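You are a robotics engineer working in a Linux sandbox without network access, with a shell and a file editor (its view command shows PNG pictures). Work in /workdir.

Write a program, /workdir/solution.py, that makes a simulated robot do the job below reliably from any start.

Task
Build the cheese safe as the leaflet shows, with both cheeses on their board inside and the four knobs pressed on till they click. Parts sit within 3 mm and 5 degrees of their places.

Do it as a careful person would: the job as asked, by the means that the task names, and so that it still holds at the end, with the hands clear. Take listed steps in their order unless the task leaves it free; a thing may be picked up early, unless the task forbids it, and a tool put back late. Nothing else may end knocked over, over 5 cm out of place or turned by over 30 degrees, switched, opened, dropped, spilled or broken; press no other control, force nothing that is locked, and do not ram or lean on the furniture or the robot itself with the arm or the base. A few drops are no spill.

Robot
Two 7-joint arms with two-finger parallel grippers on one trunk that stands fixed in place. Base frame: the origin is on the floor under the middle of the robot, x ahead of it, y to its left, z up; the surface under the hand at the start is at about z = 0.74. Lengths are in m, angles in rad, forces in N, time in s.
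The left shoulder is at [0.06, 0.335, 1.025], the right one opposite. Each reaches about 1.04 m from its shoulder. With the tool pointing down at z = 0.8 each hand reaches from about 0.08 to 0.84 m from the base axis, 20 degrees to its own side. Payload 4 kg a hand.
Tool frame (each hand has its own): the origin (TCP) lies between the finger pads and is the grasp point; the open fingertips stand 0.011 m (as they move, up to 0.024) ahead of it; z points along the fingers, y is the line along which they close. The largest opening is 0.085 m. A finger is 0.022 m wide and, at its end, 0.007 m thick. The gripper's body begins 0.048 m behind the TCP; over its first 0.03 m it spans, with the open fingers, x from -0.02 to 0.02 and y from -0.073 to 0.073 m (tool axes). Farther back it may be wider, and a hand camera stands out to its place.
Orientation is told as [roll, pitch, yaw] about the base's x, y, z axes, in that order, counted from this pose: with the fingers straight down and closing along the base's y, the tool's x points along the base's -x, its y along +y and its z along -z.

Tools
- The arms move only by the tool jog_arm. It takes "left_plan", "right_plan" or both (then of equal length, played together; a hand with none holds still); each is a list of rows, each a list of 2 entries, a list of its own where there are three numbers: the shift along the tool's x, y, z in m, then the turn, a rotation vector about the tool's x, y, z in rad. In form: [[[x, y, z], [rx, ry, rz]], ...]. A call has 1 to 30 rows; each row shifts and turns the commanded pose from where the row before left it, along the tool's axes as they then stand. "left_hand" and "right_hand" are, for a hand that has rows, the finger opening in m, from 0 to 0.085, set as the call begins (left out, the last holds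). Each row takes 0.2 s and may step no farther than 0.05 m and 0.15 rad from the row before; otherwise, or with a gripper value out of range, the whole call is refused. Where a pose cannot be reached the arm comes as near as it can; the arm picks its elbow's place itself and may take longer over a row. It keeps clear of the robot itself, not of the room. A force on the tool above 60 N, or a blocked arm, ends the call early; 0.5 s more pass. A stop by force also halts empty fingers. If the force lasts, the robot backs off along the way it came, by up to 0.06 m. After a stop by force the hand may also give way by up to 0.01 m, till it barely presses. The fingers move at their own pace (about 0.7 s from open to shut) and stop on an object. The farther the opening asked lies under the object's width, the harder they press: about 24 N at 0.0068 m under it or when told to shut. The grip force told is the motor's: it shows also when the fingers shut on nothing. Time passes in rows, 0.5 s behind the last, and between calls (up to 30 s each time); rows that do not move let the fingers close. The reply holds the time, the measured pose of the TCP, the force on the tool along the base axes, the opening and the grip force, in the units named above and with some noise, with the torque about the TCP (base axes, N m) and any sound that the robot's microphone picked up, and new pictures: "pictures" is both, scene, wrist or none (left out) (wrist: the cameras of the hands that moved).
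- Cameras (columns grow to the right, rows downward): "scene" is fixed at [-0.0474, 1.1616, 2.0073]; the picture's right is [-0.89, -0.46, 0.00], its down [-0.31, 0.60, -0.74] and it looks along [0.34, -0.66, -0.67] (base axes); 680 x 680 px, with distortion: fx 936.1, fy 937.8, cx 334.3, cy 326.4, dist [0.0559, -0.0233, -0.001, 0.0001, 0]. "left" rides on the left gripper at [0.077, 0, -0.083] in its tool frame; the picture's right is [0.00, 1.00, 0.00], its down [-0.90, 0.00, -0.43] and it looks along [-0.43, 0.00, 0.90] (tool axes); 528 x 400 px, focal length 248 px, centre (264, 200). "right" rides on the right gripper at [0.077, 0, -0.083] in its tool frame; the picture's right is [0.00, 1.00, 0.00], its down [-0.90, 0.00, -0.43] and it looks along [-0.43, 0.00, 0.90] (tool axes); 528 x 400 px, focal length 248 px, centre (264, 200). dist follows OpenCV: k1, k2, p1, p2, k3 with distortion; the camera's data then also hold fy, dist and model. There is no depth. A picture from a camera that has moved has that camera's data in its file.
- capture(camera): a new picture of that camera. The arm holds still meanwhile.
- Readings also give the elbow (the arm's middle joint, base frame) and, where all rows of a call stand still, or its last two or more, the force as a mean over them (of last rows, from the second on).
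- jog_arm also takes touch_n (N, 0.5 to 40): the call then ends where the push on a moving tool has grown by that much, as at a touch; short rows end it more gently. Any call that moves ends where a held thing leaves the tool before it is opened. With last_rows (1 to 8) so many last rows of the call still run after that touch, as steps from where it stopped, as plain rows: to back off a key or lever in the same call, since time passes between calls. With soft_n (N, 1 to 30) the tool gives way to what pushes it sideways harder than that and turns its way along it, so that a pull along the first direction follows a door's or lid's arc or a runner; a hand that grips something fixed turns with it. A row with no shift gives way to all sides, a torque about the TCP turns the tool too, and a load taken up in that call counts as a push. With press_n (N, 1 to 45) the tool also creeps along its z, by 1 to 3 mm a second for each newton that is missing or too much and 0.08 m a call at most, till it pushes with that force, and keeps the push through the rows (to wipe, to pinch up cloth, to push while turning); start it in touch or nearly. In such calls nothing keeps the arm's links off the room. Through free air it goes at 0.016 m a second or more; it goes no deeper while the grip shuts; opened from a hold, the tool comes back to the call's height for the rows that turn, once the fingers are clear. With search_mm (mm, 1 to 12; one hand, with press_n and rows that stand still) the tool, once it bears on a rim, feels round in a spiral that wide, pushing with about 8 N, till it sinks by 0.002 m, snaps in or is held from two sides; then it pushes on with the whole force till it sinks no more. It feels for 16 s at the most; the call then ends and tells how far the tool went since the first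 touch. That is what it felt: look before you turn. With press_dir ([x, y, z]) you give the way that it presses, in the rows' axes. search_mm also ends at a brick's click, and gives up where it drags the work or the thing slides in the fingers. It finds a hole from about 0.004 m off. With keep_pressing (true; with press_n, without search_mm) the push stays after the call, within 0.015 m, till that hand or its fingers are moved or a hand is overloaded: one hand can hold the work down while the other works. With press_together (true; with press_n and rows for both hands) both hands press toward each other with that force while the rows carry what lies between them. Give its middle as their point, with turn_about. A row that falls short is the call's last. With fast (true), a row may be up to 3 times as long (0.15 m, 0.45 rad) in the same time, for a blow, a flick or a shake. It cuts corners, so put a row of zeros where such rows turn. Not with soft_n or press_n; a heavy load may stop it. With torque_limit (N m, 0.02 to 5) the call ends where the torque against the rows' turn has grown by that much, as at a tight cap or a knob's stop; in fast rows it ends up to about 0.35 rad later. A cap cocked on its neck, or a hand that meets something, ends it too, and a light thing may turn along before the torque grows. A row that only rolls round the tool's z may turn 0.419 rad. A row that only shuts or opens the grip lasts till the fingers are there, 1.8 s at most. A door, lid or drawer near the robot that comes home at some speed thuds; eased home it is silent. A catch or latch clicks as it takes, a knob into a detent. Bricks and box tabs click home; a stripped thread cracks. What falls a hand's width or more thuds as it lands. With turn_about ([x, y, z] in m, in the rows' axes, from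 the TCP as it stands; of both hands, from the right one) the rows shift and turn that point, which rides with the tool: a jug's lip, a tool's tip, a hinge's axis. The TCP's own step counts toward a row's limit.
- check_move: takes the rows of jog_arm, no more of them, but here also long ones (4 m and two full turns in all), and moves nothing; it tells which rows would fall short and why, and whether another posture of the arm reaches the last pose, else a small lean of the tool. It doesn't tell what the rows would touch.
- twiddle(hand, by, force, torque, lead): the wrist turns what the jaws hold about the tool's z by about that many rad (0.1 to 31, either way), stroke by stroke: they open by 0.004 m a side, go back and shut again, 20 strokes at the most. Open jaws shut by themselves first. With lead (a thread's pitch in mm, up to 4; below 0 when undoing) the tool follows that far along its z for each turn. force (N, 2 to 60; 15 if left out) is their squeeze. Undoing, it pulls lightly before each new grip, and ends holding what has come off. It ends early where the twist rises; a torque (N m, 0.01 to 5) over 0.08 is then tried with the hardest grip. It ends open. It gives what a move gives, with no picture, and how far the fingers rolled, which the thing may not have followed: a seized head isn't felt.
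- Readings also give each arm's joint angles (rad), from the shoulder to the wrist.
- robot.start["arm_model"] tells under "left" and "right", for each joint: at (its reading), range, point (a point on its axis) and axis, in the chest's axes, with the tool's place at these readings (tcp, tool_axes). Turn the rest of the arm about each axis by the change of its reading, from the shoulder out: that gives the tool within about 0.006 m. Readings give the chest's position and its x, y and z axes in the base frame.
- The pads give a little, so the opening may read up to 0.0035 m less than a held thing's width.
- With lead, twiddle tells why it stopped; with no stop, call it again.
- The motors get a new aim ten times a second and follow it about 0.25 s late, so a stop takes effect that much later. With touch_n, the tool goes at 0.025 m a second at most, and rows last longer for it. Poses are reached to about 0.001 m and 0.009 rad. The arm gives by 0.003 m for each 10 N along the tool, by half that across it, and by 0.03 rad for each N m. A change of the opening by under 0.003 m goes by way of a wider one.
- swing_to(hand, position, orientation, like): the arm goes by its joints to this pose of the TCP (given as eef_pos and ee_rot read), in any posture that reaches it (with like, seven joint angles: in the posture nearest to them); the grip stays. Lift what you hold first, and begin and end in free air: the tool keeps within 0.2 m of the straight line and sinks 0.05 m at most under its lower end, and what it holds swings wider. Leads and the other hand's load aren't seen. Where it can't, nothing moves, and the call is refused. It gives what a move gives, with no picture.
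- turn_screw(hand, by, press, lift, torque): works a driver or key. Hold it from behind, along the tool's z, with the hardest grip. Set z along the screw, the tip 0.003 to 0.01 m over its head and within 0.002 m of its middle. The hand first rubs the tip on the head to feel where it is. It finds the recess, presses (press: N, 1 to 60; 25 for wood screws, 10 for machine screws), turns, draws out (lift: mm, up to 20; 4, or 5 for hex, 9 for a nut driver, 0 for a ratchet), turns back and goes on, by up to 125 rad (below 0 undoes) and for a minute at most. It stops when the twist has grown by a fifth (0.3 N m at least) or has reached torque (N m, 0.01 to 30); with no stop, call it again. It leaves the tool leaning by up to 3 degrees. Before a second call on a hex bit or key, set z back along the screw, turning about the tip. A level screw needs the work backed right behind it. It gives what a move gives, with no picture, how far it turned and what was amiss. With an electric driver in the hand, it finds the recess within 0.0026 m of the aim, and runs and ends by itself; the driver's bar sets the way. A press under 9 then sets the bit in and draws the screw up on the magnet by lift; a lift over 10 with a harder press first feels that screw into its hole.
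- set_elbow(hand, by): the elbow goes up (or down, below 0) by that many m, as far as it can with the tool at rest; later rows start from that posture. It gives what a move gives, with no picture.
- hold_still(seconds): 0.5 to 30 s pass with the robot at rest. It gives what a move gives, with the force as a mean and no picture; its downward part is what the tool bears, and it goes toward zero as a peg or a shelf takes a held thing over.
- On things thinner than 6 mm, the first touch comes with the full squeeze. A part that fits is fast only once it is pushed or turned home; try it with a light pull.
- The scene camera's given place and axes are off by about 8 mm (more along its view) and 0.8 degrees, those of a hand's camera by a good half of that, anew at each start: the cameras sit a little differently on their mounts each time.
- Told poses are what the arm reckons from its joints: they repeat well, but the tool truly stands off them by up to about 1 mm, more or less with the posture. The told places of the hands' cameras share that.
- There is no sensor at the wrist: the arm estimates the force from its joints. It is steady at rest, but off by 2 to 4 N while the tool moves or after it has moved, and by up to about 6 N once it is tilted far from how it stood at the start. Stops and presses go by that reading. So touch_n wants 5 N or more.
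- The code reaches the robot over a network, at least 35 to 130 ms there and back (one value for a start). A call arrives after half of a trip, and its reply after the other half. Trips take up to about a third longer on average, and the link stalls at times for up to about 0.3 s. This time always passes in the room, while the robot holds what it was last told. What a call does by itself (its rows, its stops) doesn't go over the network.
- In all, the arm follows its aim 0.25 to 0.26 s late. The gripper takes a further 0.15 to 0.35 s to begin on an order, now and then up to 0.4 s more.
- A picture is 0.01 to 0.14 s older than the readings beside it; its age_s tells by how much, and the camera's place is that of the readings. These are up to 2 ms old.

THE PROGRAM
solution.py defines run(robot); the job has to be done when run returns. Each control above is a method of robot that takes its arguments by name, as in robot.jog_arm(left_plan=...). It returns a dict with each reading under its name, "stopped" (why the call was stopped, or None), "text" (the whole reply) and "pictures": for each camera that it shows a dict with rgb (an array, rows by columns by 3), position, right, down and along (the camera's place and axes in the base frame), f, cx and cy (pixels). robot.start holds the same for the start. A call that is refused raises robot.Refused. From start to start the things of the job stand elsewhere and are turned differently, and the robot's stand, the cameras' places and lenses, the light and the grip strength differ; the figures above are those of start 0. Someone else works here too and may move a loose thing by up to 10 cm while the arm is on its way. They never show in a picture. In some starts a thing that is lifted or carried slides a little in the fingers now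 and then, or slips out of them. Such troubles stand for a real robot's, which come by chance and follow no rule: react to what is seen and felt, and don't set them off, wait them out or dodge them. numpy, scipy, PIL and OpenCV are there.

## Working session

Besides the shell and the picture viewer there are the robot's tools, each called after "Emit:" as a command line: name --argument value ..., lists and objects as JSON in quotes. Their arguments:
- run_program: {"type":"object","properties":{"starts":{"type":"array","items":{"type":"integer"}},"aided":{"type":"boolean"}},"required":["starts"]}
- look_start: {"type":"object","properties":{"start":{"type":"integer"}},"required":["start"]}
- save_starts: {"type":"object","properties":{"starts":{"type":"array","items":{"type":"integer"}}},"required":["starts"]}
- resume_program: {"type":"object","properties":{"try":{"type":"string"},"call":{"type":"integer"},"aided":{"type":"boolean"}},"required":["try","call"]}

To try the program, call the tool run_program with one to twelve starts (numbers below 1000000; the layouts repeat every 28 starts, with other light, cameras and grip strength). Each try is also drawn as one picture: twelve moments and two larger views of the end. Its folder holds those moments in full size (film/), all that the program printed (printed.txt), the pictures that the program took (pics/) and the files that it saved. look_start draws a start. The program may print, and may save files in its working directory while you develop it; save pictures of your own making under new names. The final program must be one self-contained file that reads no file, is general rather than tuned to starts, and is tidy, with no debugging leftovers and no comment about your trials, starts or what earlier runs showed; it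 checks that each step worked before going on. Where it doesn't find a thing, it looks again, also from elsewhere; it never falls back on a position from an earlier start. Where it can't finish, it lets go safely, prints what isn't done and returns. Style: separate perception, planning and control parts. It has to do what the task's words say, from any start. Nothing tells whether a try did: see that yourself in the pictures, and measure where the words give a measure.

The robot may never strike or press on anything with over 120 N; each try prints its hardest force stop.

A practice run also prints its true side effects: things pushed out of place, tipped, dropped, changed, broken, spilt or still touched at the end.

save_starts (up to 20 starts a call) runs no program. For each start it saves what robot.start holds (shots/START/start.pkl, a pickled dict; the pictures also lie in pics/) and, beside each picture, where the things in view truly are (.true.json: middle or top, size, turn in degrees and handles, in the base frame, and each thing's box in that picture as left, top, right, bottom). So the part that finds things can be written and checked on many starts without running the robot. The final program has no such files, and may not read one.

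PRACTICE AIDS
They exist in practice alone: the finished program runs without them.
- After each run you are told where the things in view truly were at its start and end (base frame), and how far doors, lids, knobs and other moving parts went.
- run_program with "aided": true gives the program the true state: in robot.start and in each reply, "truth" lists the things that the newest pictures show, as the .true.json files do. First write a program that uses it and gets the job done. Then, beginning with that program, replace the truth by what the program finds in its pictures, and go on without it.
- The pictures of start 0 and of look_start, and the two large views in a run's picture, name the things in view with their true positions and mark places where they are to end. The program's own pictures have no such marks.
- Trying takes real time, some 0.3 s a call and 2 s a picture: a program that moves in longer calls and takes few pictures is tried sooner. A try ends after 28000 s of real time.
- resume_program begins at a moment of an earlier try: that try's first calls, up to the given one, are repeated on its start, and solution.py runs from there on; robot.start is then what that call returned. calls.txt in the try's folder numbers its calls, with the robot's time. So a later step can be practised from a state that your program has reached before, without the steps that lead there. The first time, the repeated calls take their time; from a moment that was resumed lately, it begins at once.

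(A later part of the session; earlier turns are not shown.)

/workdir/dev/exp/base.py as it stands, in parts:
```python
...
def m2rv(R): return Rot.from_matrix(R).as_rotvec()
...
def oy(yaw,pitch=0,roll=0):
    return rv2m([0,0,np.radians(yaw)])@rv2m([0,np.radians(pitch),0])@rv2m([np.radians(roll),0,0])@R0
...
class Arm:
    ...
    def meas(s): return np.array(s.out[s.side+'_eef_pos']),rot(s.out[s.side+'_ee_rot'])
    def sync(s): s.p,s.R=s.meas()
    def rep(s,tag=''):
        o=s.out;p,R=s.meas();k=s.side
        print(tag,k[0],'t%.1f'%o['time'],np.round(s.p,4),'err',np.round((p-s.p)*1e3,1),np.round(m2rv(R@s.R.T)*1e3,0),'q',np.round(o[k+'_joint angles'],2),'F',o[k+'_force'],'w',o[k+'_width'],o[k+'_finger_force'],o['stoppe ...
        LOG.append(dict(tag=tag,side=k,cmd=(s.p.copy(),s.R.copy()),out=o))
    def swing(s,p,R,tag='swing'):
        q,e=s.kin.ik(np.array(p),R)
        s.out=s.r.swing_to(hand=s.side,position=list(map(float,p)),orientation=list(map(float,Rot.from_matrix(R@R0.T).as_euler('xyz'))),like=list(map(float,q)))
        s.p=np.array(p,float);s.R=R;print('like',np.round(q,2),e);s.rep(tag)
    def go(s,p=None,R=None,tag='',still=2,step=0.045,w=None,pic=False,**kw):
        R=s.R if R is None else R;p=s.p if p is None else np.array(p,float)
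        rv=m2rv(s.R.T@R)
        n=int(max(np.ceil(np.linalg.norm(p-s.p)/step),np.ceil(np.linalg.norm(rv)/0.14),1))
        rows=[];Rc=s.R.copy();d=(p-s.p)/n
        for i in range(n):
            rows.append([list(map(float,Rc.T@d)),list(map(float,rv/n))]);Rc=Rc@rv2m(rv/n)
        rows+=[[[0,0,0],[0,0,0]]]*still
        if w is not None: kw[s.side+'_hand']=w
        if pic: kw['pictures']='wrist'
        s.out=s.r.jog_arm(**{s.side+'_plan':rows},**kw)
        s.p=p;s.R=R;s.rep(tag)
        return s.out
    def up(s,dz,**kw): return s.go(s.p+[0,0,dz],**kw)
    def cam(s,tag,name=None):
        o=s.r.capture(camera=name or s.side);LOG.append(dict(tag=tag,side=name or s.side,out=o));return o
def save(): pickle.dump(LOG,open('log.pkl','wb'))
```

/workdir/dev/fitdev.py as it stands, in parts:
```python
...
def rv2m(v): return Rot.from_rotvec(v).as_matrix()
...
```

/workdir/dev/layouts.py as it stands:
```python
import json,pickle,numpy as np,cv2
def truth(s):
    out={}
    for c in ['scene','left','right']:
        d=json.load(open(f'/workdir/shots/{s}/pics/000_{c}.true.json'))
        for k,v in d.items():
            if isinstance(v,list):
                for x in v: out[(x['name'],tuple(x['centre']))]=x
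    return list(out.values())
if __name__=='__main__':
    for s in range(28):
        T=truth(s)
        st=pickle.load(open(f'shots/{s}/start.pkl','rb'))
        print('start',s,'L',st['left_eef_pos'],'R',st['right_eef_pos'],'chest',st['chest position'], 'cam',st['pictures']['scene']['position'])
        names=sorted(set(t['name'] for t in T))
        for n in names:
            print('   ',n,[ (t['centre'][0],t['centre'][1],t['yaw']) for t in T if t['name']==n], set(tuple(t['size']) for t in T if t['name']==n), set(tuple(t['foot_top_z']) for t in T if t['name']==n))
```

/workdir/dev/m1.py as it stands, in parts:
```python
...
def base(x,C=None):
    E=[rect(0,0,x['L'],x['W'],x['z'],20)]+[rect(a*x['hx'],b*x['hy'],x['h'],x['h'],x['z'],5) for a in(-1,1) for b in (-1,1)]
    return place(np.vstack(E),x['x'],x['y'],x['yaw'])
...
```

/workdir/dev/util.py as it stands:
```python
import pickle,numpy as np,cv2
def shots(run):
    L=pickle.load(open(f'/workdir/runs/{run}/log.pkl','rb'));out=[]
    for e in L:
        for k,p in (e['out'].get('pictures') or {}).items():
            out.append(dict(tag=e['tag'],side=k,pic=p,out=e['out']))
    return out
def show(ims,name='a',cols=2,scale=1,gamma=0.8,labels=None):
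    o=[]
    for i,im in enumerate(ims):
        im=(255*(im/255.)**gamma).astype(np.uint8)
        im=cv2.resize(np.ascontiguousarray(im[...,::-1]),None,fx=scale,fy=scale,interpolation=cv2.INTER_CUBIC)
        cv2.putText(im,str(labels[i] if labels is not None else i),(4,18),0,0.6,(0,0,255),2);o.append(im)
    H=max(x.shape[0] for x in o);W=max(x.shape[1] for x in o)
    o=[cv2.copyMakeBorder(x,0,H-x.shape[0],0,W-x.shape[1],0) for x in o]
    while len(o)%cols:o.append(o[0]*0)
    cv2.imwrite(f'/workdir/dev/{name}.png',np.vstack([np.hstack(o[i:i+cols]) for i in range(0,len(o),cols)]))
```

View /workdir/dev/a.png

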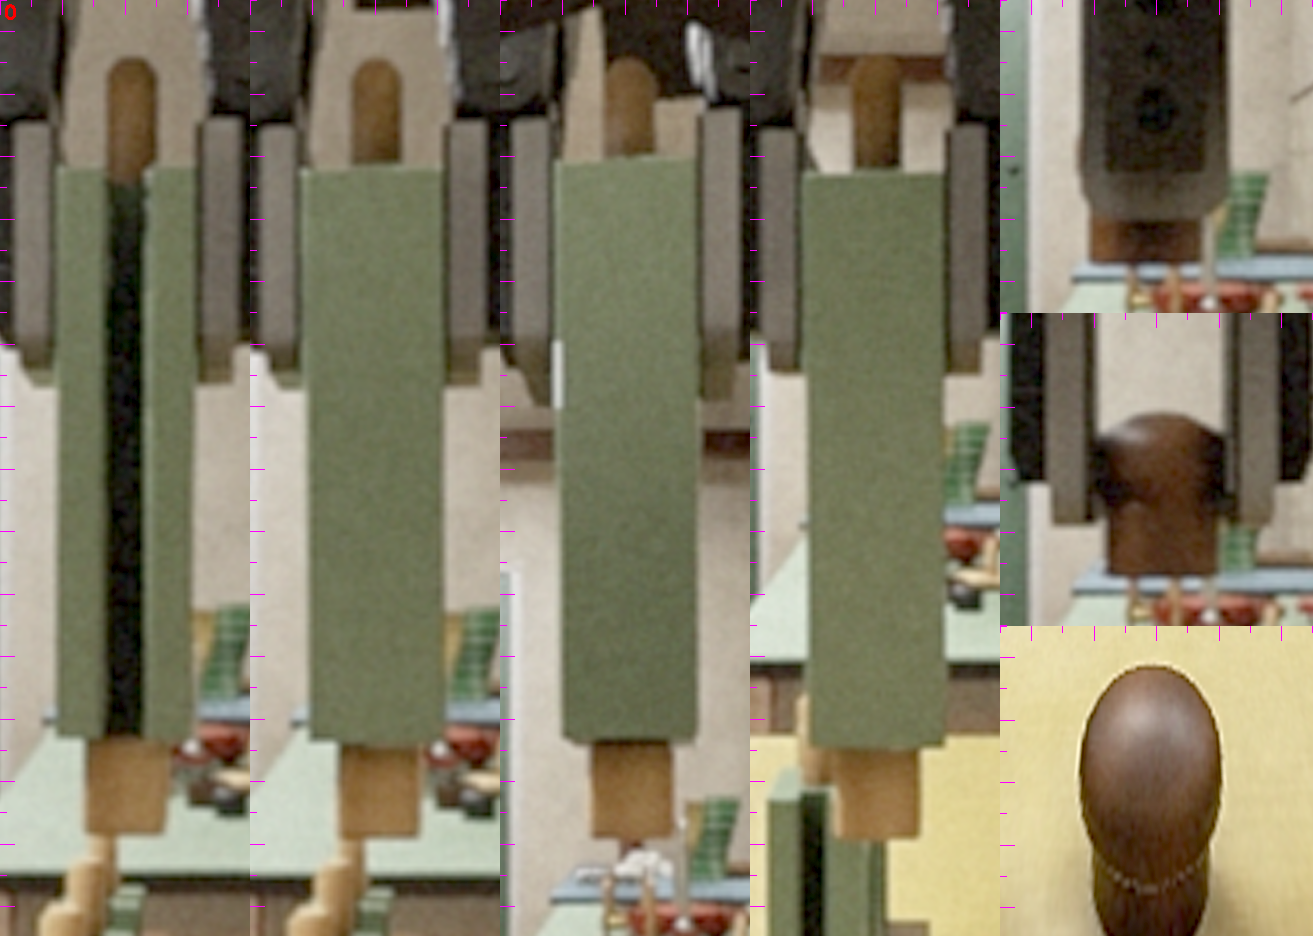

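```bash
cd /workdir/dev
python3 - <<'E'
s=open('/workdir/dev/exp/base.py').read()
s=s.replace("s.p=p;s.R=R;s.rep(tag)\n        return s.out","s.p=p;s.R=R;s.rep(tag)\n        pm,Rm=s.meas()\n        if s.out['stopped'] or np.linalg.norm(pm-p)>0.006 or np.linalg.norm(m2rv(Rm@R.T))>0.03: s.sync()\n        return s.out")
open('/workdir/dev/exp/base.py','w').write(s)
import sys;sys.path.insert(0,'/workdir/dev')
from layouts import truth
for t in truth(19): print(t['name'],t['centre'],t['yaw'])
E
cat > exp/e3.py <<'E'
def run(robot):
  try:
    T=robot.start['truth'];g=lambda n:[t for t in T if t['name']==n]
    L=Arm(robot,'left');R=Arm(robot,'right')
    L.swing([0.40,0.45,1.05],oy(180))
    R.swing([0.55,-0.35,1.0],oy(180))
    R.go([0.62,-0.15,1.10],oy(180,-10),pic=True,tag='leaflet');R.go([0.62,-0.15,1.10],oy(100,-0),pic=True,tag='leaflet')
    # far panel with a leaning hand
    pn=max(g('long gauze panel'),key=lambda t:t['centre'][0]);c=np.array(pn['centre']);c[2]=0.836-0.010
    lean=rv2m([0,np.radians(-10),0]);Q=lean@oy(pn['yaw']+180);z=Q[:,2];p=c-z*0.016
    R.go([0.70,c[1],0.93],Q,w=0.03);R.go(p-z*0.05,Q,pic=True,tag='over far');R.go(p,Q,step=0.01,pic=True,tag='at far')
    R.go(w=0.006,still=5,tag='light');R.go(w=0.0,still=5,tag='full',pic=True)
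    for i in range(5): R.go(R.p-z*0.005,tag='draw')
    R.go(R.p-z*0.01,pic=True,tag='out');R.go(R.p-z*0.06+[-0.02,0,0],pic=True,tag='slot')
    R.go([0.66,c[1],0.97],oy(pn['yaw']+180),pic=True,tag='held')
    R.go([0.45,-0.55,0.97],oy(180));R.go([0.45,-0.55,0.85],oy(180),pic=True,tag='held');R.up(-0.02,touch_n=6,still=0);R.go(w=0.04,still=4);R.up(0.15,pic=True,tag='let go')
    # board into the base, then slide the base
    bd=g('cheese board')[0];b=g('cheese safe base')[0];c=np.array(bd['centre']);c[2]=0.777
    y=(bd['yaw']-90)%180+90;Q=oy(y,0)
    R.go([0.6,-0.5,0.93],Q,w=0.05);R.go(c+[0,0,0.06],Q,pic=True,tag='board');R.go(c,pic=True,tag='board');R.go(w=0,still=5,pic=True,tag='board held');R.up(0.06)
    R.go([0.6,-0.5,0.93]);yb=(b['yaw']-90-90)%180+90;cb=np.array(b['centre']);cb[2]=0.93
    R.go(cb,oy(yb));cb[2]=0.777+0.029+0.012;R.go(cb,pic=True,tag='board over');R.up(-0.015,touch_n=6,still=0,tag='board in')
    R.go(pic=True,tag='seated')
    for i in range(4): R.go(R.p+[-0.02,0,0],step=0.005,tag='slide')
    R.go(R=oy(yb+15),tag='turn',pic=True);R.go(w=0.05,still=4);R.up(0.15,pic=True,tag='slid')
    # is the panel rack loose?
    pn=min(g('short gauze panel'),key=lambda t:t['centre'][0]);c=np.array(pn['centre'])
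    R.go([c[0]-0.07,c[1]-0.05,0.93],oy(180),w=0.0);R.go([c[0]-0.07,c[1]-0.05,0.772],oy(180))
    R.go(R.p+[0.05,0,0],touch_n=12,still=0,tag='push rack');R.go(R.p+[-0.03,0,0]);R.up(0.15,w=0.085,pic=True,tag='rack')
  finally: save()
E
cat exp/base.py exp/e3.py > ../solution.py
```

```text
cheese safe base [0.561, -0.161, 0.757] -78.0
corner post [0.506, 0.17, 0.811] -84.0
corner post [0.511, 0.121, 0.811] -84.0
corner post [0.517, 0.071, 0.811] -84.0
corner post [0.522, 0.021, 0.811] -84.0
short gauze panel [0.705, -0.371, 0.792] -90.0
short gauze panel [0.745, -0.371, 0.792] -90.0
long gauze panel [0.785, -0.371, 0.792] -90.0
long gauze panel [0.825, -0.37, 0.792] -90.0
cheese board [0.727, -0.556, 0.758] 71.0
small goat cheese [0.893, -0.439, 0.755] -25.0
small goat cheese [0.603, -0.551, 0.755] -111.0
cheese safe roof [0.74, 0.11, 0.761] 112.0
wooden knob [0.64, 0.374, 0.753] -168.0
wooden knob [0.758, 0.321, 0.753] -28.0
wooden knob [0.588, 0.296, 0.753] 173.0
```

Emit:
run_program --starts '[19]' --aided true

```text
start 19: the program ran to its end; ended at 100 s after 44 calls; force stops 0; side effects: cs panel3 on the floor; picture: runs/008_start19/film.png
truly, at the start (base frame, m): cheese safe base middle [0.561, -0.161, 0.757], turned -78.0 degrees; corner post middle [0.506, 0.17, 0.811], turned -84.0 degrees; corner post middle [0.511, 0.121, 0.811], turned -84.0 degrees; corner post middle [0.517, 0.071, 0.811], turned -84.0 degrees; corner post middle [0.522, 0.021, 0.811], turned -84.0 degrees; short gauze panel middle [0.705, -0.371, 0.792], turned -90.0 degrees; short gauze panel middle [0.745, -0.371, 0.792], turned -90.0 degrees; long gauze panel middle [0.785, -0.371, 0.792], turned -90.0 degrees; long gauze panel middle [0.825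, -0.37, 0.792], turned -90.0 degrees; cheese board middle [0.727, -0.556, 0.758], turned 71.0 degrees; small goat cheese middle [0.893, -0.439, 0.755], turned -25.0 degrees; small goat cheese middle [0.603, -0.551, 0.755], turned -111.0 degrees; cheese safe roof middle [0.74, 0.11, 0.761], turned 112.0 degrees; wooden knob middle [0.64, 0.374, 0.753], turned -168.0 degrees; wooden knob middle [0.758, 0.321, 0.753], turned -28.0 degrees; wooden knob middle [0.588, 0.296, 0.753], turned 173.0 degrees
truly, at the end (base frame, m): cheese safe base middle [0.561, -0.161, 0.757], turned -78.0 degrees; corner post middle [0.506, 0.17, 0.811], turned -84.0 degrees; corner post middle [0.511, 0.121, 0.811], turned -84.0 degrees; corner post middle [0.517, 0.071, 0.811], turned -84.0 degrees; corner post middle [0.522, 0.021, 0.811], turned -84.0 degrees; short gauze panel middle [0.705, -0.371, 0.792], turned -90.0 degrees; short gauze panel middle [0.745, -0.371, 0.792], turned -90.0 degrees; long gauze panel middle [0.785, -0.371, 0.792], turned -90.0 degrees; long gauze panel middle [0.054, -0.549, 0.044], turned 0.0 degrees; cheese board middle [0.151, -0.167, 0.064], turned -77.0 degrees; small goat cheese middle [0.893, -0.439, 0.755], turned -25.0 degrees; small goat cheese middle [0.603, -0.551, 0.755], turned -111.0 degrees; cheese safe roof middle [0.74, 0.11, 0.761], turned 112.0 degrees; wooden knob middle [0.64, 0.374, 0.753], turned -168.0 degrees; wooden knob middle [0.758, 0.321, 0.753], turned -28.0 degrees; wooden knob middle [0.588, 0.296, 0.753], turned 173.0 degrees
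.561 -0.161  0.818] err [-1.8  0.6 -1.1] [-3. -1.  9.] q [ 0.26  0.76 -0.11  1.52  0.1   0.86 -0.19] F [-0.1, -1.4, -1.2] w 0.0439 35.7  []
board in r t75.5 [ 0.561 -0.161  0.803] err [-1.1  0.6  7.4] [-3. -3. 11.] q [ 0.26  0.77 -0.1   1.52  0.1   0.85 -0.19] F [0.1, -0.9, 0.0] w 0.0439 35.5 stopped in row 1 (right hand): the force on the tool changed by as much as was asked; the commanded pose now lies on the row's line, as far along as the tool got []
seated r t76.8 [ 0.5599 -0.1604  0.8104] err [0. 0. 0.] [  1.   0. -11.] q [ 0.26  0.77 -0.1   1.52  0.1   0.85 -0.19] F [0.2, -0.6, -0.3] w 0.0439 35.7  []
slide r t78.8 [ 0.5399 -0.1604  0.8104] err [-0.8 -0.2 -0.1] [  1.   2. -11.] q [ 0.28  0.74 -0.1   1.6   0.1   0.81 -0.21] F [0.5, -1.1, -0.7] w 0.0439 35.3  []
slide r t80.8 [ 0.5199 -0.1604  0.8104] err [-0.6  0.7 -0.1] [  1.   2. -11.] q [ 0.29  0.71 -0.1   1.67  0.1   0.77 -0.23] F [-0.1, -1.2, -1.0] w 0.0439 35.5  []
slide r t82.8 [ 0.4999 -0.1604  0.8104] err [-1.1  0.5 -0.1] [  1.   0. -10.] q [ 0.3   0.68 -0.1   1.74  0.1   0.73 -0.24] F [-0.7, -0.1, 0.6] w 0.0439 35.6  []
slide r t84.8 [ 0.4799 -0.1604  0.8104] err [-1.1  0.9  0. ] [  1.   0. -10.] q [ 0.32  0.65 -0.1   1.81  0.1   0.69 -0.26] F [-0.6, -1.0, -0.4] w 0.0439 35.4  []
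turn r t86.3 [ 0.4799 -0.1604  0.8104] err [-0.7  0.6  0.2] [-1.  2. -7.] q [ 0.27  0.65 -0.17  1.8   0.16  0.7  -0.06] F [0.0, -1.1, -0.1] w 0.0439 35.4  []
 r t88.3 [ 0.4799 -0.1604  0.8104] err [-0.8  0.6  0.3] [-3.  1. -7.] q [ 0.27  0.65 -0.17  1.8   0.16  0.7  -0.07] F [0.1, -1.8, 0.1] w 0.0499 0.1  []
slid r t90.2 [ 0.4799 -0.1604  0.9604] err [-0.2  0.8  0.3] [ 0.  0. -7.] q [ 0.24  0.43 -0.22  1.61  0.1   1.12 -0.01] F [-0.2, -1.0, -0.2] w 0.0499 0.1  []
 r t92.6 [ 0.635 -0.421  0.93 ] err [-2.7 -0.4  0.2] [  2.   2. -11.] q [-0.18  0.73 -0.03  1.16  0.02  1.25  0.14] F [-0.4, 0.0, -1.6] w 0.0 29.1  []
 r t94.5 [ 0.635 -0.421  0.772] err [-2.6 -0.5 -0.4] [  2.   2. -11.] q [-0.17  0.92 -0.02  1.33  0.02  0.89  0.13] F [-0.7, -0.4, -0.7] w 0.0 29.0  []
push rack r t97.1 [ 0.685 -0.421  0.772] err [-4.3 -0.4 -0.3] [  0.   5. -11.] q [-0.16  1.03 -0.02  1.09  0.02  1.03  0.13] F [-4.5, -1.2, 1.6] w 0.0 28.8  []
 r t98.3 [ 0.655 -0.421  0.772] err [-3.  -0.1 -0.5] [ 2.  2. -9.] q [-0.17  0.96 -0.02  1.24  0.02  0.94  0.13] F [-0.4, 0.1, 0.1] w 0.0 29.0  []
rack r t100.1 [ 0.655 -0.421  0.922] err [-1.9 -0.6  0.3] [-1.  2. -9.] q [-0.16  0.79 -0.02  1.07  0.02  1.28  0.13] F [-0.9, -0.9, -0.7] w 0.0851 0.0  []
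```

```bash
cd /workdir/dev; cut -c1-190 ../runs/008_start19/printed.txt | sed -n '7,36p' | sed 's/q \[[^]]*\]//'; python3 - <<'E'
from util import *
S=shots('008_start19')
print([(i,s['tag'],s['side'][0]) for i,s in enumerate(S)])
idx=[0,1,4,6,8,9,12,14,17]
show([S[i]['pic']['rgb'] for i in idx],cols=3,scale=1,labels=idx)
E
```

```text
 r t23.0 [ 0.7  -0.37  0.93] err [ 0.2  0.3 -1. ] [ 3. -1.  1.]  F [-1.7, -1.6, 0.2] w 0.0304 0.0  []
over far r t24.9 [ 0.8135 -0.37    0.891 ] err [ 0.4  0.8 -0.4] [ 3. -0.  1.]  F [0.2, -1.8, 1.1] w 0.0304 0.1  []
at far r t27.1 [ 0.8222 -0.37    0.8418] err [ 0.3  1.2 -0.3] [ 3. -0.  1.]  F [-0.5, -1.2, -0.1] w 0.0304 0.1  []
light r t29.4 [ 0.8222 -0.37    0.8418] err [ 0.1  1.2 -0.1] [ 3. -0.  1.]  F [-0.9, -1.5, 0.1] w 0.0071 5.1  []
full r t36.0 [ 0.8222 -0.37    0.8418] err [ 0.1  1.2 -0.1] [ 3. -0.  1.]  F [-0.8, -1.5, 0.1] w 0.0071 4.9  []
draw r t37.2 [ 0.8214 -0.37    0.8467] err [ 0.2  0.9 -0.3] [ 3. -0.  1.]  F [-0.4, -2.1, 0.3] w 0.0071 4.6  []
draw r t38.5 [ 0.8205 -0.37    0.8516] err [-0.1  0.6 -0.5] [4. 2. 3.]  F [-1.0, -1.5, -0.1] w 0.0071 3.9  []
draw r t39.7 [ 0.8196 -0.37    0.8565] err [ 0.1  0.8 -0. ] [4. 1. 3.]  F [-1.2, -1.4, 0.3] w 0.0071 3.9  []
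draw r t41.4 [ 0.8187 -0.37    0.8615] err [-0.1  1.4 -0.4] [ 4. -1.  2.]  F [0.1, -0.7, 0.0] w 0.006 34.5  []
draw r t42.7 [ 0.8179 -0.37    0.8664] err [0.4 0.5 0. ] [ 4. -1.  2.]  F [-1.2, -0.8, -0.4] w 0.006 34.2  []
out r t43.9 [ 0.8161 -0.37    0.8762] err [0.1 0.5 0.3] [ 4. -1.  2.]  F [-0.8, -1.0, -0.3] w 0.006 34.1  []
slot r t45.4 [ 0.7857 -0.37    0.9353] err [ 0.7  0.6 -0.2] [ 4. -1.  2.]  F [0.0, -1.6, -0.2] w 0.006 34.2  []
held r t47.1 [ 0.66 -0.37  0.97] err [-0.2  0.1 -0.5] [2. 2. 2.]  F [-0.3, -1.2, -0.3] w 0.006 34.1  []
 r t50.5 [ 0.45 -0.55  0.97] err [ 0.9  1.1 -0.6] [ 2. -0. -1.]  F [0.0, -0.1, -0.4] w 0.006 33.6  []
held r t52.2 [ 0.45 -0.55  0.85] err [ 0.3  0.3 -0.6] [ 2.  2. -2.]  F [-0.1, 0.6, 0.3] w 0.006 33.7  []
 r t53.8 [ 0.45 -0.55  0.83] err [0.7 0.1 4.5] [ 2. -0. -2.]  F [0.4, 0.1, 0.8] w 0.006 34.4 stopped in row 1 (right hand): the force on the tool
 r t56.1 [ 0.4507 -0.5499  0.8345] err [0. 0. 0.] [0. 0. 0.]  F [0.6, 0.1, 0.8] w 0.04 0.1  []
let go r t58.0 [ 0.4507 -0.5499  0.9845] err [-0.2  0.9 -0.2] [0. 0. 0.]  F [-0.2, -1.2, -0.3] w 0.04 0.1  []
 r t60.8 [ 0.6  -0.5   0.93] err [-0.4  0.5 -0.5] [ 1. -3.  3.]  F [0.4, -1.1, -0.5] w 0.0499 0.1  []
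board r t62.8 [ 0.727 -0.556  0.837] err [-0.2  0.7 -0.6] [ 1. -3.  3.]  F [0.1, -1.3, -0.1] w 0.0499 0.1  []
board r t64.2 [ 0.727 -0.556  0.777] err [-0.8  0.5 -1.3] [ 1. -3.  3.]  F [-0.3, -1.2, -0.5] w 0.0499 0.1  []
board held r t66.4 [ 0.727 -0.556  0.777] err [-0.4  0.8 -0.7] [ 1. -3.  3.]  F [0.0, -1.1, -0.4] w 0.0439 35.5  []
 r t67.9 [ 0.727 -0.556  0.837] err [ 0.   1.  -0.3] [ 1. -3.  3.]  F [0.0, -1.8, -1.2] w 0.0439 35.3  []
 r t69.8 [ 0.6  -0.5   0.93] err [-0.6  1.4 -0.9] [ 1. -3.  3.]  F [0.9, -1.1, -0.1] w 0.0439 35.2  []
 r t72.5 [ 0.561 -0.161  0.93 ] err [-1.6  0.8 -1.3] [-1. -0.  9.]  F [0.5, -0.5, -0.4] w 0.0439 35.9  []
board over r t74.1 [ 0.561 -0.161  0.818] err [-1.8  0.6 -1.1] [-3. -1.  9.]  F [-0.1, -1.4, -1.2] w 0.0439 35.7  []
board in r t75.5 [ 0.561 -0.161  0.803] err [-1.1  0.6  7.4] [-3. -3. 11.]  F [0.1, -0.9, 0.0] w 0.0439 35.5 stopped in row 1 (right hand): the f
seated r t76.8 [ 0.5599 -0.1604  0.8104] err [0. 0. 0.] [  1.   0. -11.]  F [0.2, -0.6, -0.3] w 0.0439 35.7  []
slide r t78.8 [ 0.5399 -0.1604  0.8104] err [-0.8 -0.2 -0.1] [  1.   2. -11.]  F [0.5, -1.1, -0.7] w 0.0439 35.3  []
slide r t80.8 [ 0.5199 -0.1604  0.8104] err [-0.6  0.7 -0.1] [  1.   2. -11.]  F [-0.1, -1.2, -1.0] w 0.0439 35.5  []
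[(0, 'leaflet', 'r'), (1, 'leaflet', 'r'), (2, 'over far', 'r'), (3, 'at far', 'r'), (4, 'full', 'r'), (5, 'out', 'r'), (6, 'slot', 'r'), (7, 'held', 'r'), (8, 'held', 'r'), (9, 'let go', 'r'), (10, 'board', 'r'), (11, 'board', 'r'), (12, 'board held', 'r'), (13, 'board over', 'r'), (14, 'seated', 'r'), (15, 'turn', 'r'), (16, 'slid', 'r'), (17, 'rack', 'r')]
```

View /workdir/dev/a.png

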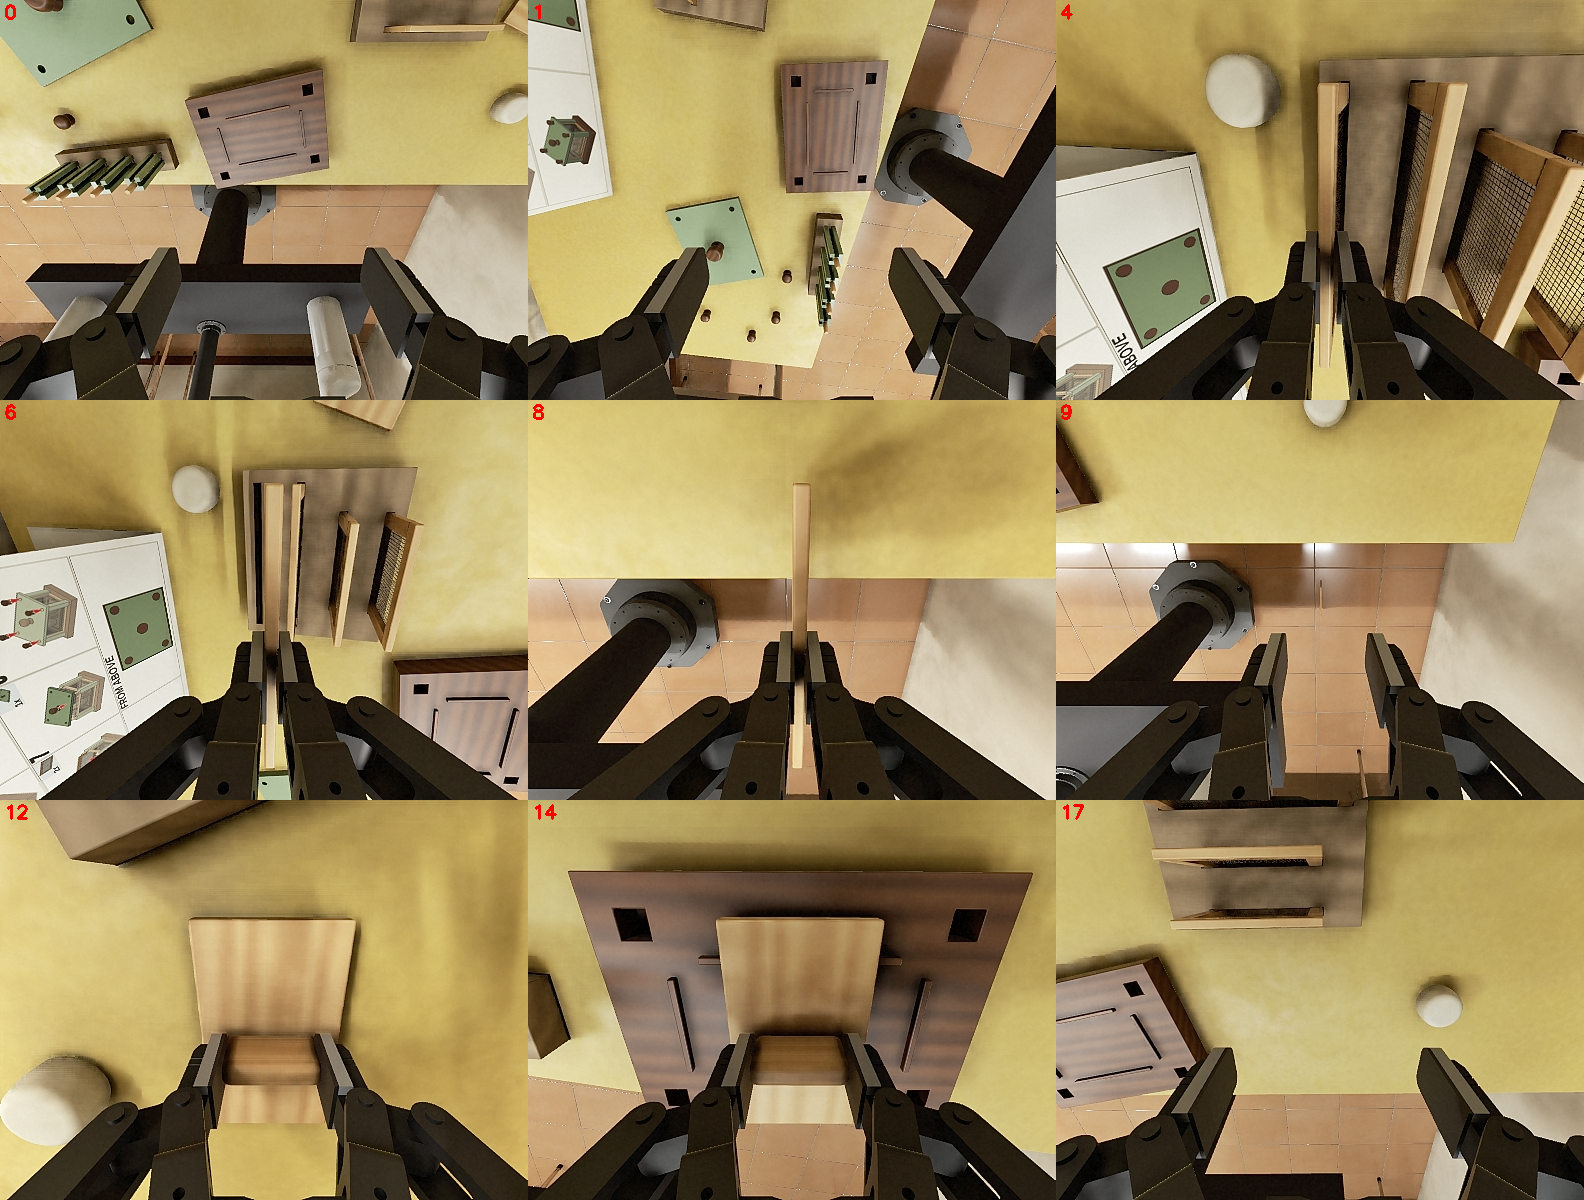

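```bash
cd /workdir/dev
cat > exp/e4.py <<'E'
def run(robot):
  try:
    T=robot.start['truth'];g=lambda n:[t for t in T if t['name']==n]
    L=Arm(robot,'left');R=Arm(robot,'right')
    L.swing([0.40,0.45,1.05],oy(180))
    R.swing([0.55,-0.35,1.0],oy(180))
    bd=g('cheese board')[0];b=g('cheese safe base')[0];c=np.array(bd['centre']);c[2]=0.777
    y=(bd['yaw']-180)%180+180;y=y-180 if y>300 else y;Q=oy(y,0)
    R.go(c+[0,0,0.15],Q,w=0.07,pic=True,tag='board');R.go(c+[0,0,0.06],Q,pic=True,tag='board');R.go(c,pic=True,tag='board');R.go(w=0,still=5,pic=True,tag='board held');R.up(0.1)
    yb=(b['yaw']-90)%180+90;cb=np.array(b['centre']);cb[2]=0.85
    R.go(cb,oy(yb));cb[2]=0.777+0.029+0.012;R.go(cb,pic=True,tag='board over');R.up(-0.015,touch_n=6,still=0,tag='board in')
    R.go(pic=True,tag='seated')
    for i in range(5): R.go(R.p+[-0.022,0,0],step=0.005,tag='slide')
    R.go(R=oy(yb+16),tag='turn',pic=True);R.go(R=oy(yb+35),tag='turn',pic=True);R.go(w=0.07,still=4);R.up(0.1,pic=True,tag='slid')
    R.go([0.6,-0.15,1.05],oy(180,20),w=0.085,pic=True,tag='leaflet');R.go([0.68,-0.15,1.05],oy(180,35),pic=True,tag='leaflet');R.go([0.68,-0.3,1.05],oy(90,10),pic=True,tag='leaflet')
    pn=min(g('short gauze panel'),key=lambda t:t['centre'][0]);c=np.array(pn['centre']);a=np.radians(pn['yaw']+90);d=np.array([np.cos(a),np.sin(a),0]);c[2]=0.772
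    R.go(c-d*0.05+[0,0,0.15],oy(180+pn['yaw']+90),w=0.0);R.go(c-d*0.05)
    R.go(R.p+d*0.04,touch_n=15,still=0,tag='push rack');R.go(R.p-d*0.02);R.up(0.15,w=0.085,pic=True,tag='rack')
  finally: save()
E
cat exp/base.py exp/e4.py > ../solution.py
```

```text
(no output)
```

Emit:
run_program --starts '[24]' --aided true

```text
start 24: the program ran to its end; ended at 66 s after 28 calls; force stops 0; side effects: none; picture: runs/009_start24/film.png
truly, at the start (base frame, m): cheese safe base middle [0.748, -0.147, 0.757], turned -170.0 degrees; corner post middle [0.558, 0.106, 0.811], turned -108.0 degrees; corner post middle [0.543, 0.058, 0.811], turned -108.0 degrees; corner post middle [0.528, 0.011, 0.811], turned -108.0 degrees; corner post middle [0.513, -0.037, 0.811], turned -108.0 degrees; short gauze panel middle [0.628, -0.361, 0.792], turned -115.0 degrees; short gauze panel middle [0.665, -0.378, 0.792], turned -115.0 degrees; long gauze panel middle [0.701, -0.395, 0.792], turned -115.0 degrees; long gauze panel middle [0.737, -0.413, 0.792], turned -115.0 degrees; cheese board middle [0.551, -0.164, 0.758], turned -70.0 degrees; small goat cheese middle [0.529, -0.424, 0.755], turned -52.0 degrees; small goat cheese middle [0.729, -0.595, 0.755], turned 171.0 degrees; cheese safe roof middle [0.736, 0.121, 0.761], turned 97.0 degrees; wooden knob middle [0.927, 0.076, 0.753], turned -50.0 degrees; wooden knob middle [0.789, 0.297, 0.753], turned -97.0 degrees; wooden knob middle [0.748, 0.305, 0.753], turned 89.0 degrees
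truly, at the end (base frame, m): cheese safe base middle [0.641, -0.146, 0.757], turned -165.0 degrees; corner post middle [0.558, 0.106, 0.811], turned -108.0 degrees; corner post middle [0.543, 0.058, 0.811], turned -108.0 degrees; corner post middle [0.528, 0.011, 0.811], turned -108.0 degrees; corner post middle [0.513, -0.037, 0.811], turned -108.0 degrees; short gauze panel middle [0.64, -0.367, 0.792], turned -115.0 degrees; short gauze panel middle [0.676, -0.384, 0.792], turned -115.0 degrees; long gauze panel middle [0.713, -0.401, 0.792], turned -115.0 degrees; long gauze panel middle [0.749, -0.418, 0.792], turned -115.0 degrees; cheese board middle [0.64, -0.146, 0.787], turned -164.0 degrees; small goat cheese middle [0.529, -0.424, 0.755], turned -52.0 degrees; cheese safe roof middle [0.736, 0.121, 0.761], turned 97.0 degrees; wooden knob middle [0.927, 0.076, 0.753], turned -50.0 degrees; wooden knob middle [0.789, 0.297, 0.753], turned -97.0 degrees; wooden knob middle [0.748, 0.305, 0.753], turned 89.0 degrees; wooden knob middle [0.597, 0.381, 0.753], turned 60.0 degrees
-0.1 ] F [4.3, 0.5, 1.5] w 0.044 21.6  []
slide r t36.6 [ 0.7039 -0.1468  0.8065] err [ 2.5 -1.3  1.1] [-2. -7. -2.] q [ 0.26  1.09 -0.04  0.82  0.04  1.23 -0.12] F [4.7, 0.4, 0.9] w 0.044 21.6  []
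slide r t38.5 [ 0.6819 -0.1468  0.8065] err [ 2.9 -0.9  1.2] [-2. -7. -2.] q [ 0.27  1.03 -0.04  0.95  0.04  1.16 -0.13] F [3.6, -0.6, 1.6] w 0.044 21.3  []
slide r t40.5 [ 0.6599 -0.1468  0.8065] err [ 3.3 -0.7  1.4] [-1. -9. -2.] q [ 0.28  0.98 -0.04  1.07  0.04  1.09 -0.14] F [5.1, 0.4, 1.3] w 0.044 21.3  []
slide r t42.5 [ 0.6379 -0.1468  0.8065] err [ 3.  -0.3  1.4] [-1. -9. -2.] q [ 0.29  0.93 -0.04  1.18  0.05  1.03 -0.16] F [5.3, -0.5, 1.2] w 0.044 21.9  []
turn r t43.8 [ 0.6379 -0.1468  0.8065] err [0.7 0.5 0.7] [  0.   0. -17.] q [ 0.25  0.93 -0.11  1.18  0.1   1.04  0.07] F [0.5, -0.9, 2.4] w 0.0452 21.9  []
turn r t45.6 [ 0.6379 -0.1468  0.8065] err [ 1.2 -0.1  0. ] [ 0.  0. -9.] q [ 0.22  0.94 -0.19  1.17  0.18  1.04  0.36] F [3.6, -2.1, 1.1] w 0.0445 21.5  []
 r t47.5 [ 0.6379 -0.1468  0.8065] err [0.6 0.9 0. ] [0. 0. 0.] q [ 0.22  0.94 -0.19  1.18  0.18  1.04  0.37] F [0.9, -0.3, 1.2] w 0.0705 0.0  []
slid r t49.1 [ 0.6379 -0.1468  0.9065] err [0.7 0.8 0.2] [ 1. -1.  0.] q [ 0.22  0.83 -0.2   1.05  0.16  1.27  0.39] F [0.1, 0.8, -0.2] w 0.0705 0.1  []
leaflet r t51.4 [ 0.6  -0.15  1.05] err [ 1.2  0.4 -0.4] [ 3.  2. -7.] q [ 0.39  0.4   0.01  1.4   0.15  1.02 -0.45] F [0.6, -0.1, 0.7] w 0.0853 0.1  []
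leaflet r t52.8 [ 0.68 -0.15  1.05] err [ 1.1  0.4 -0.2] [ 6.  2. -7.] q [ 0.44  0.44  0.08  1.45  0.28  0.69 -0.55] F [2.2, 1.3, 2.0] w 0.0853 0.0  []
leaflet r t56.2 [ 0.68 -0.3   1.05] err [ 0.5  0.  -0.7] [ 4. -2. -3.] q [ 0.23  0.85  0.38  0.57 -0.11  1.75 -1.57] F [0.5, 0.6, 1.3] w 0.0853 0.0  []
 r t59.0 [ 0.5827 -0.3399  0.922 ] err [ 0.1  1.1 -0.9] [ 3. -1. -1.] q [ 0.02  0.61  0.06  1.42 -0.04  1.11 -0.38] F [1.7, 0.2, 0.6] w 0.0 17.2  []
 r t60.7 [ 0.5827 -0.3399  0.772 ] err [ 0.4  1.1 -0.8] [ 3. -1. -1.] q [ 0.01  0.82  0.05  1.57 -0.06  0.75 -0.37] F [0.2, 0.3, 1.5] w 0.0 17.0  []
push rack r t62.9 [ 0.6189 -0.3568  0.772 ] err [-0.7  1.2 -1.3] [ 4.  1. -1.] q [-0.02  0.88  0.05  1.42 -0.06  0.84 -0.34] F [-3.4, 2.2, 1.1] w 0.0 12.3  []
 r t64.0 [ 0.6008 -0.3483  0.772 ] err [ 0.6  0.5 -0.5] [ 3. -1. -3.] q [-0.    0.85  0.05  1.49 -0.06  0.79 -0.35] F [0.4, -0.1, 0.9] w 0.0 17.5  []
rack r t65.8 [ 0.6008 -0.3483  0.922 ] err [ 0.4  0.6 -0.6] [ 3. -5. -2.] q [ 0.    0.65  0.07  1.35 -0.05  1.14 -0.36] F [0.9, 1.2, 0.2] w 0.0853 0.1  []
```

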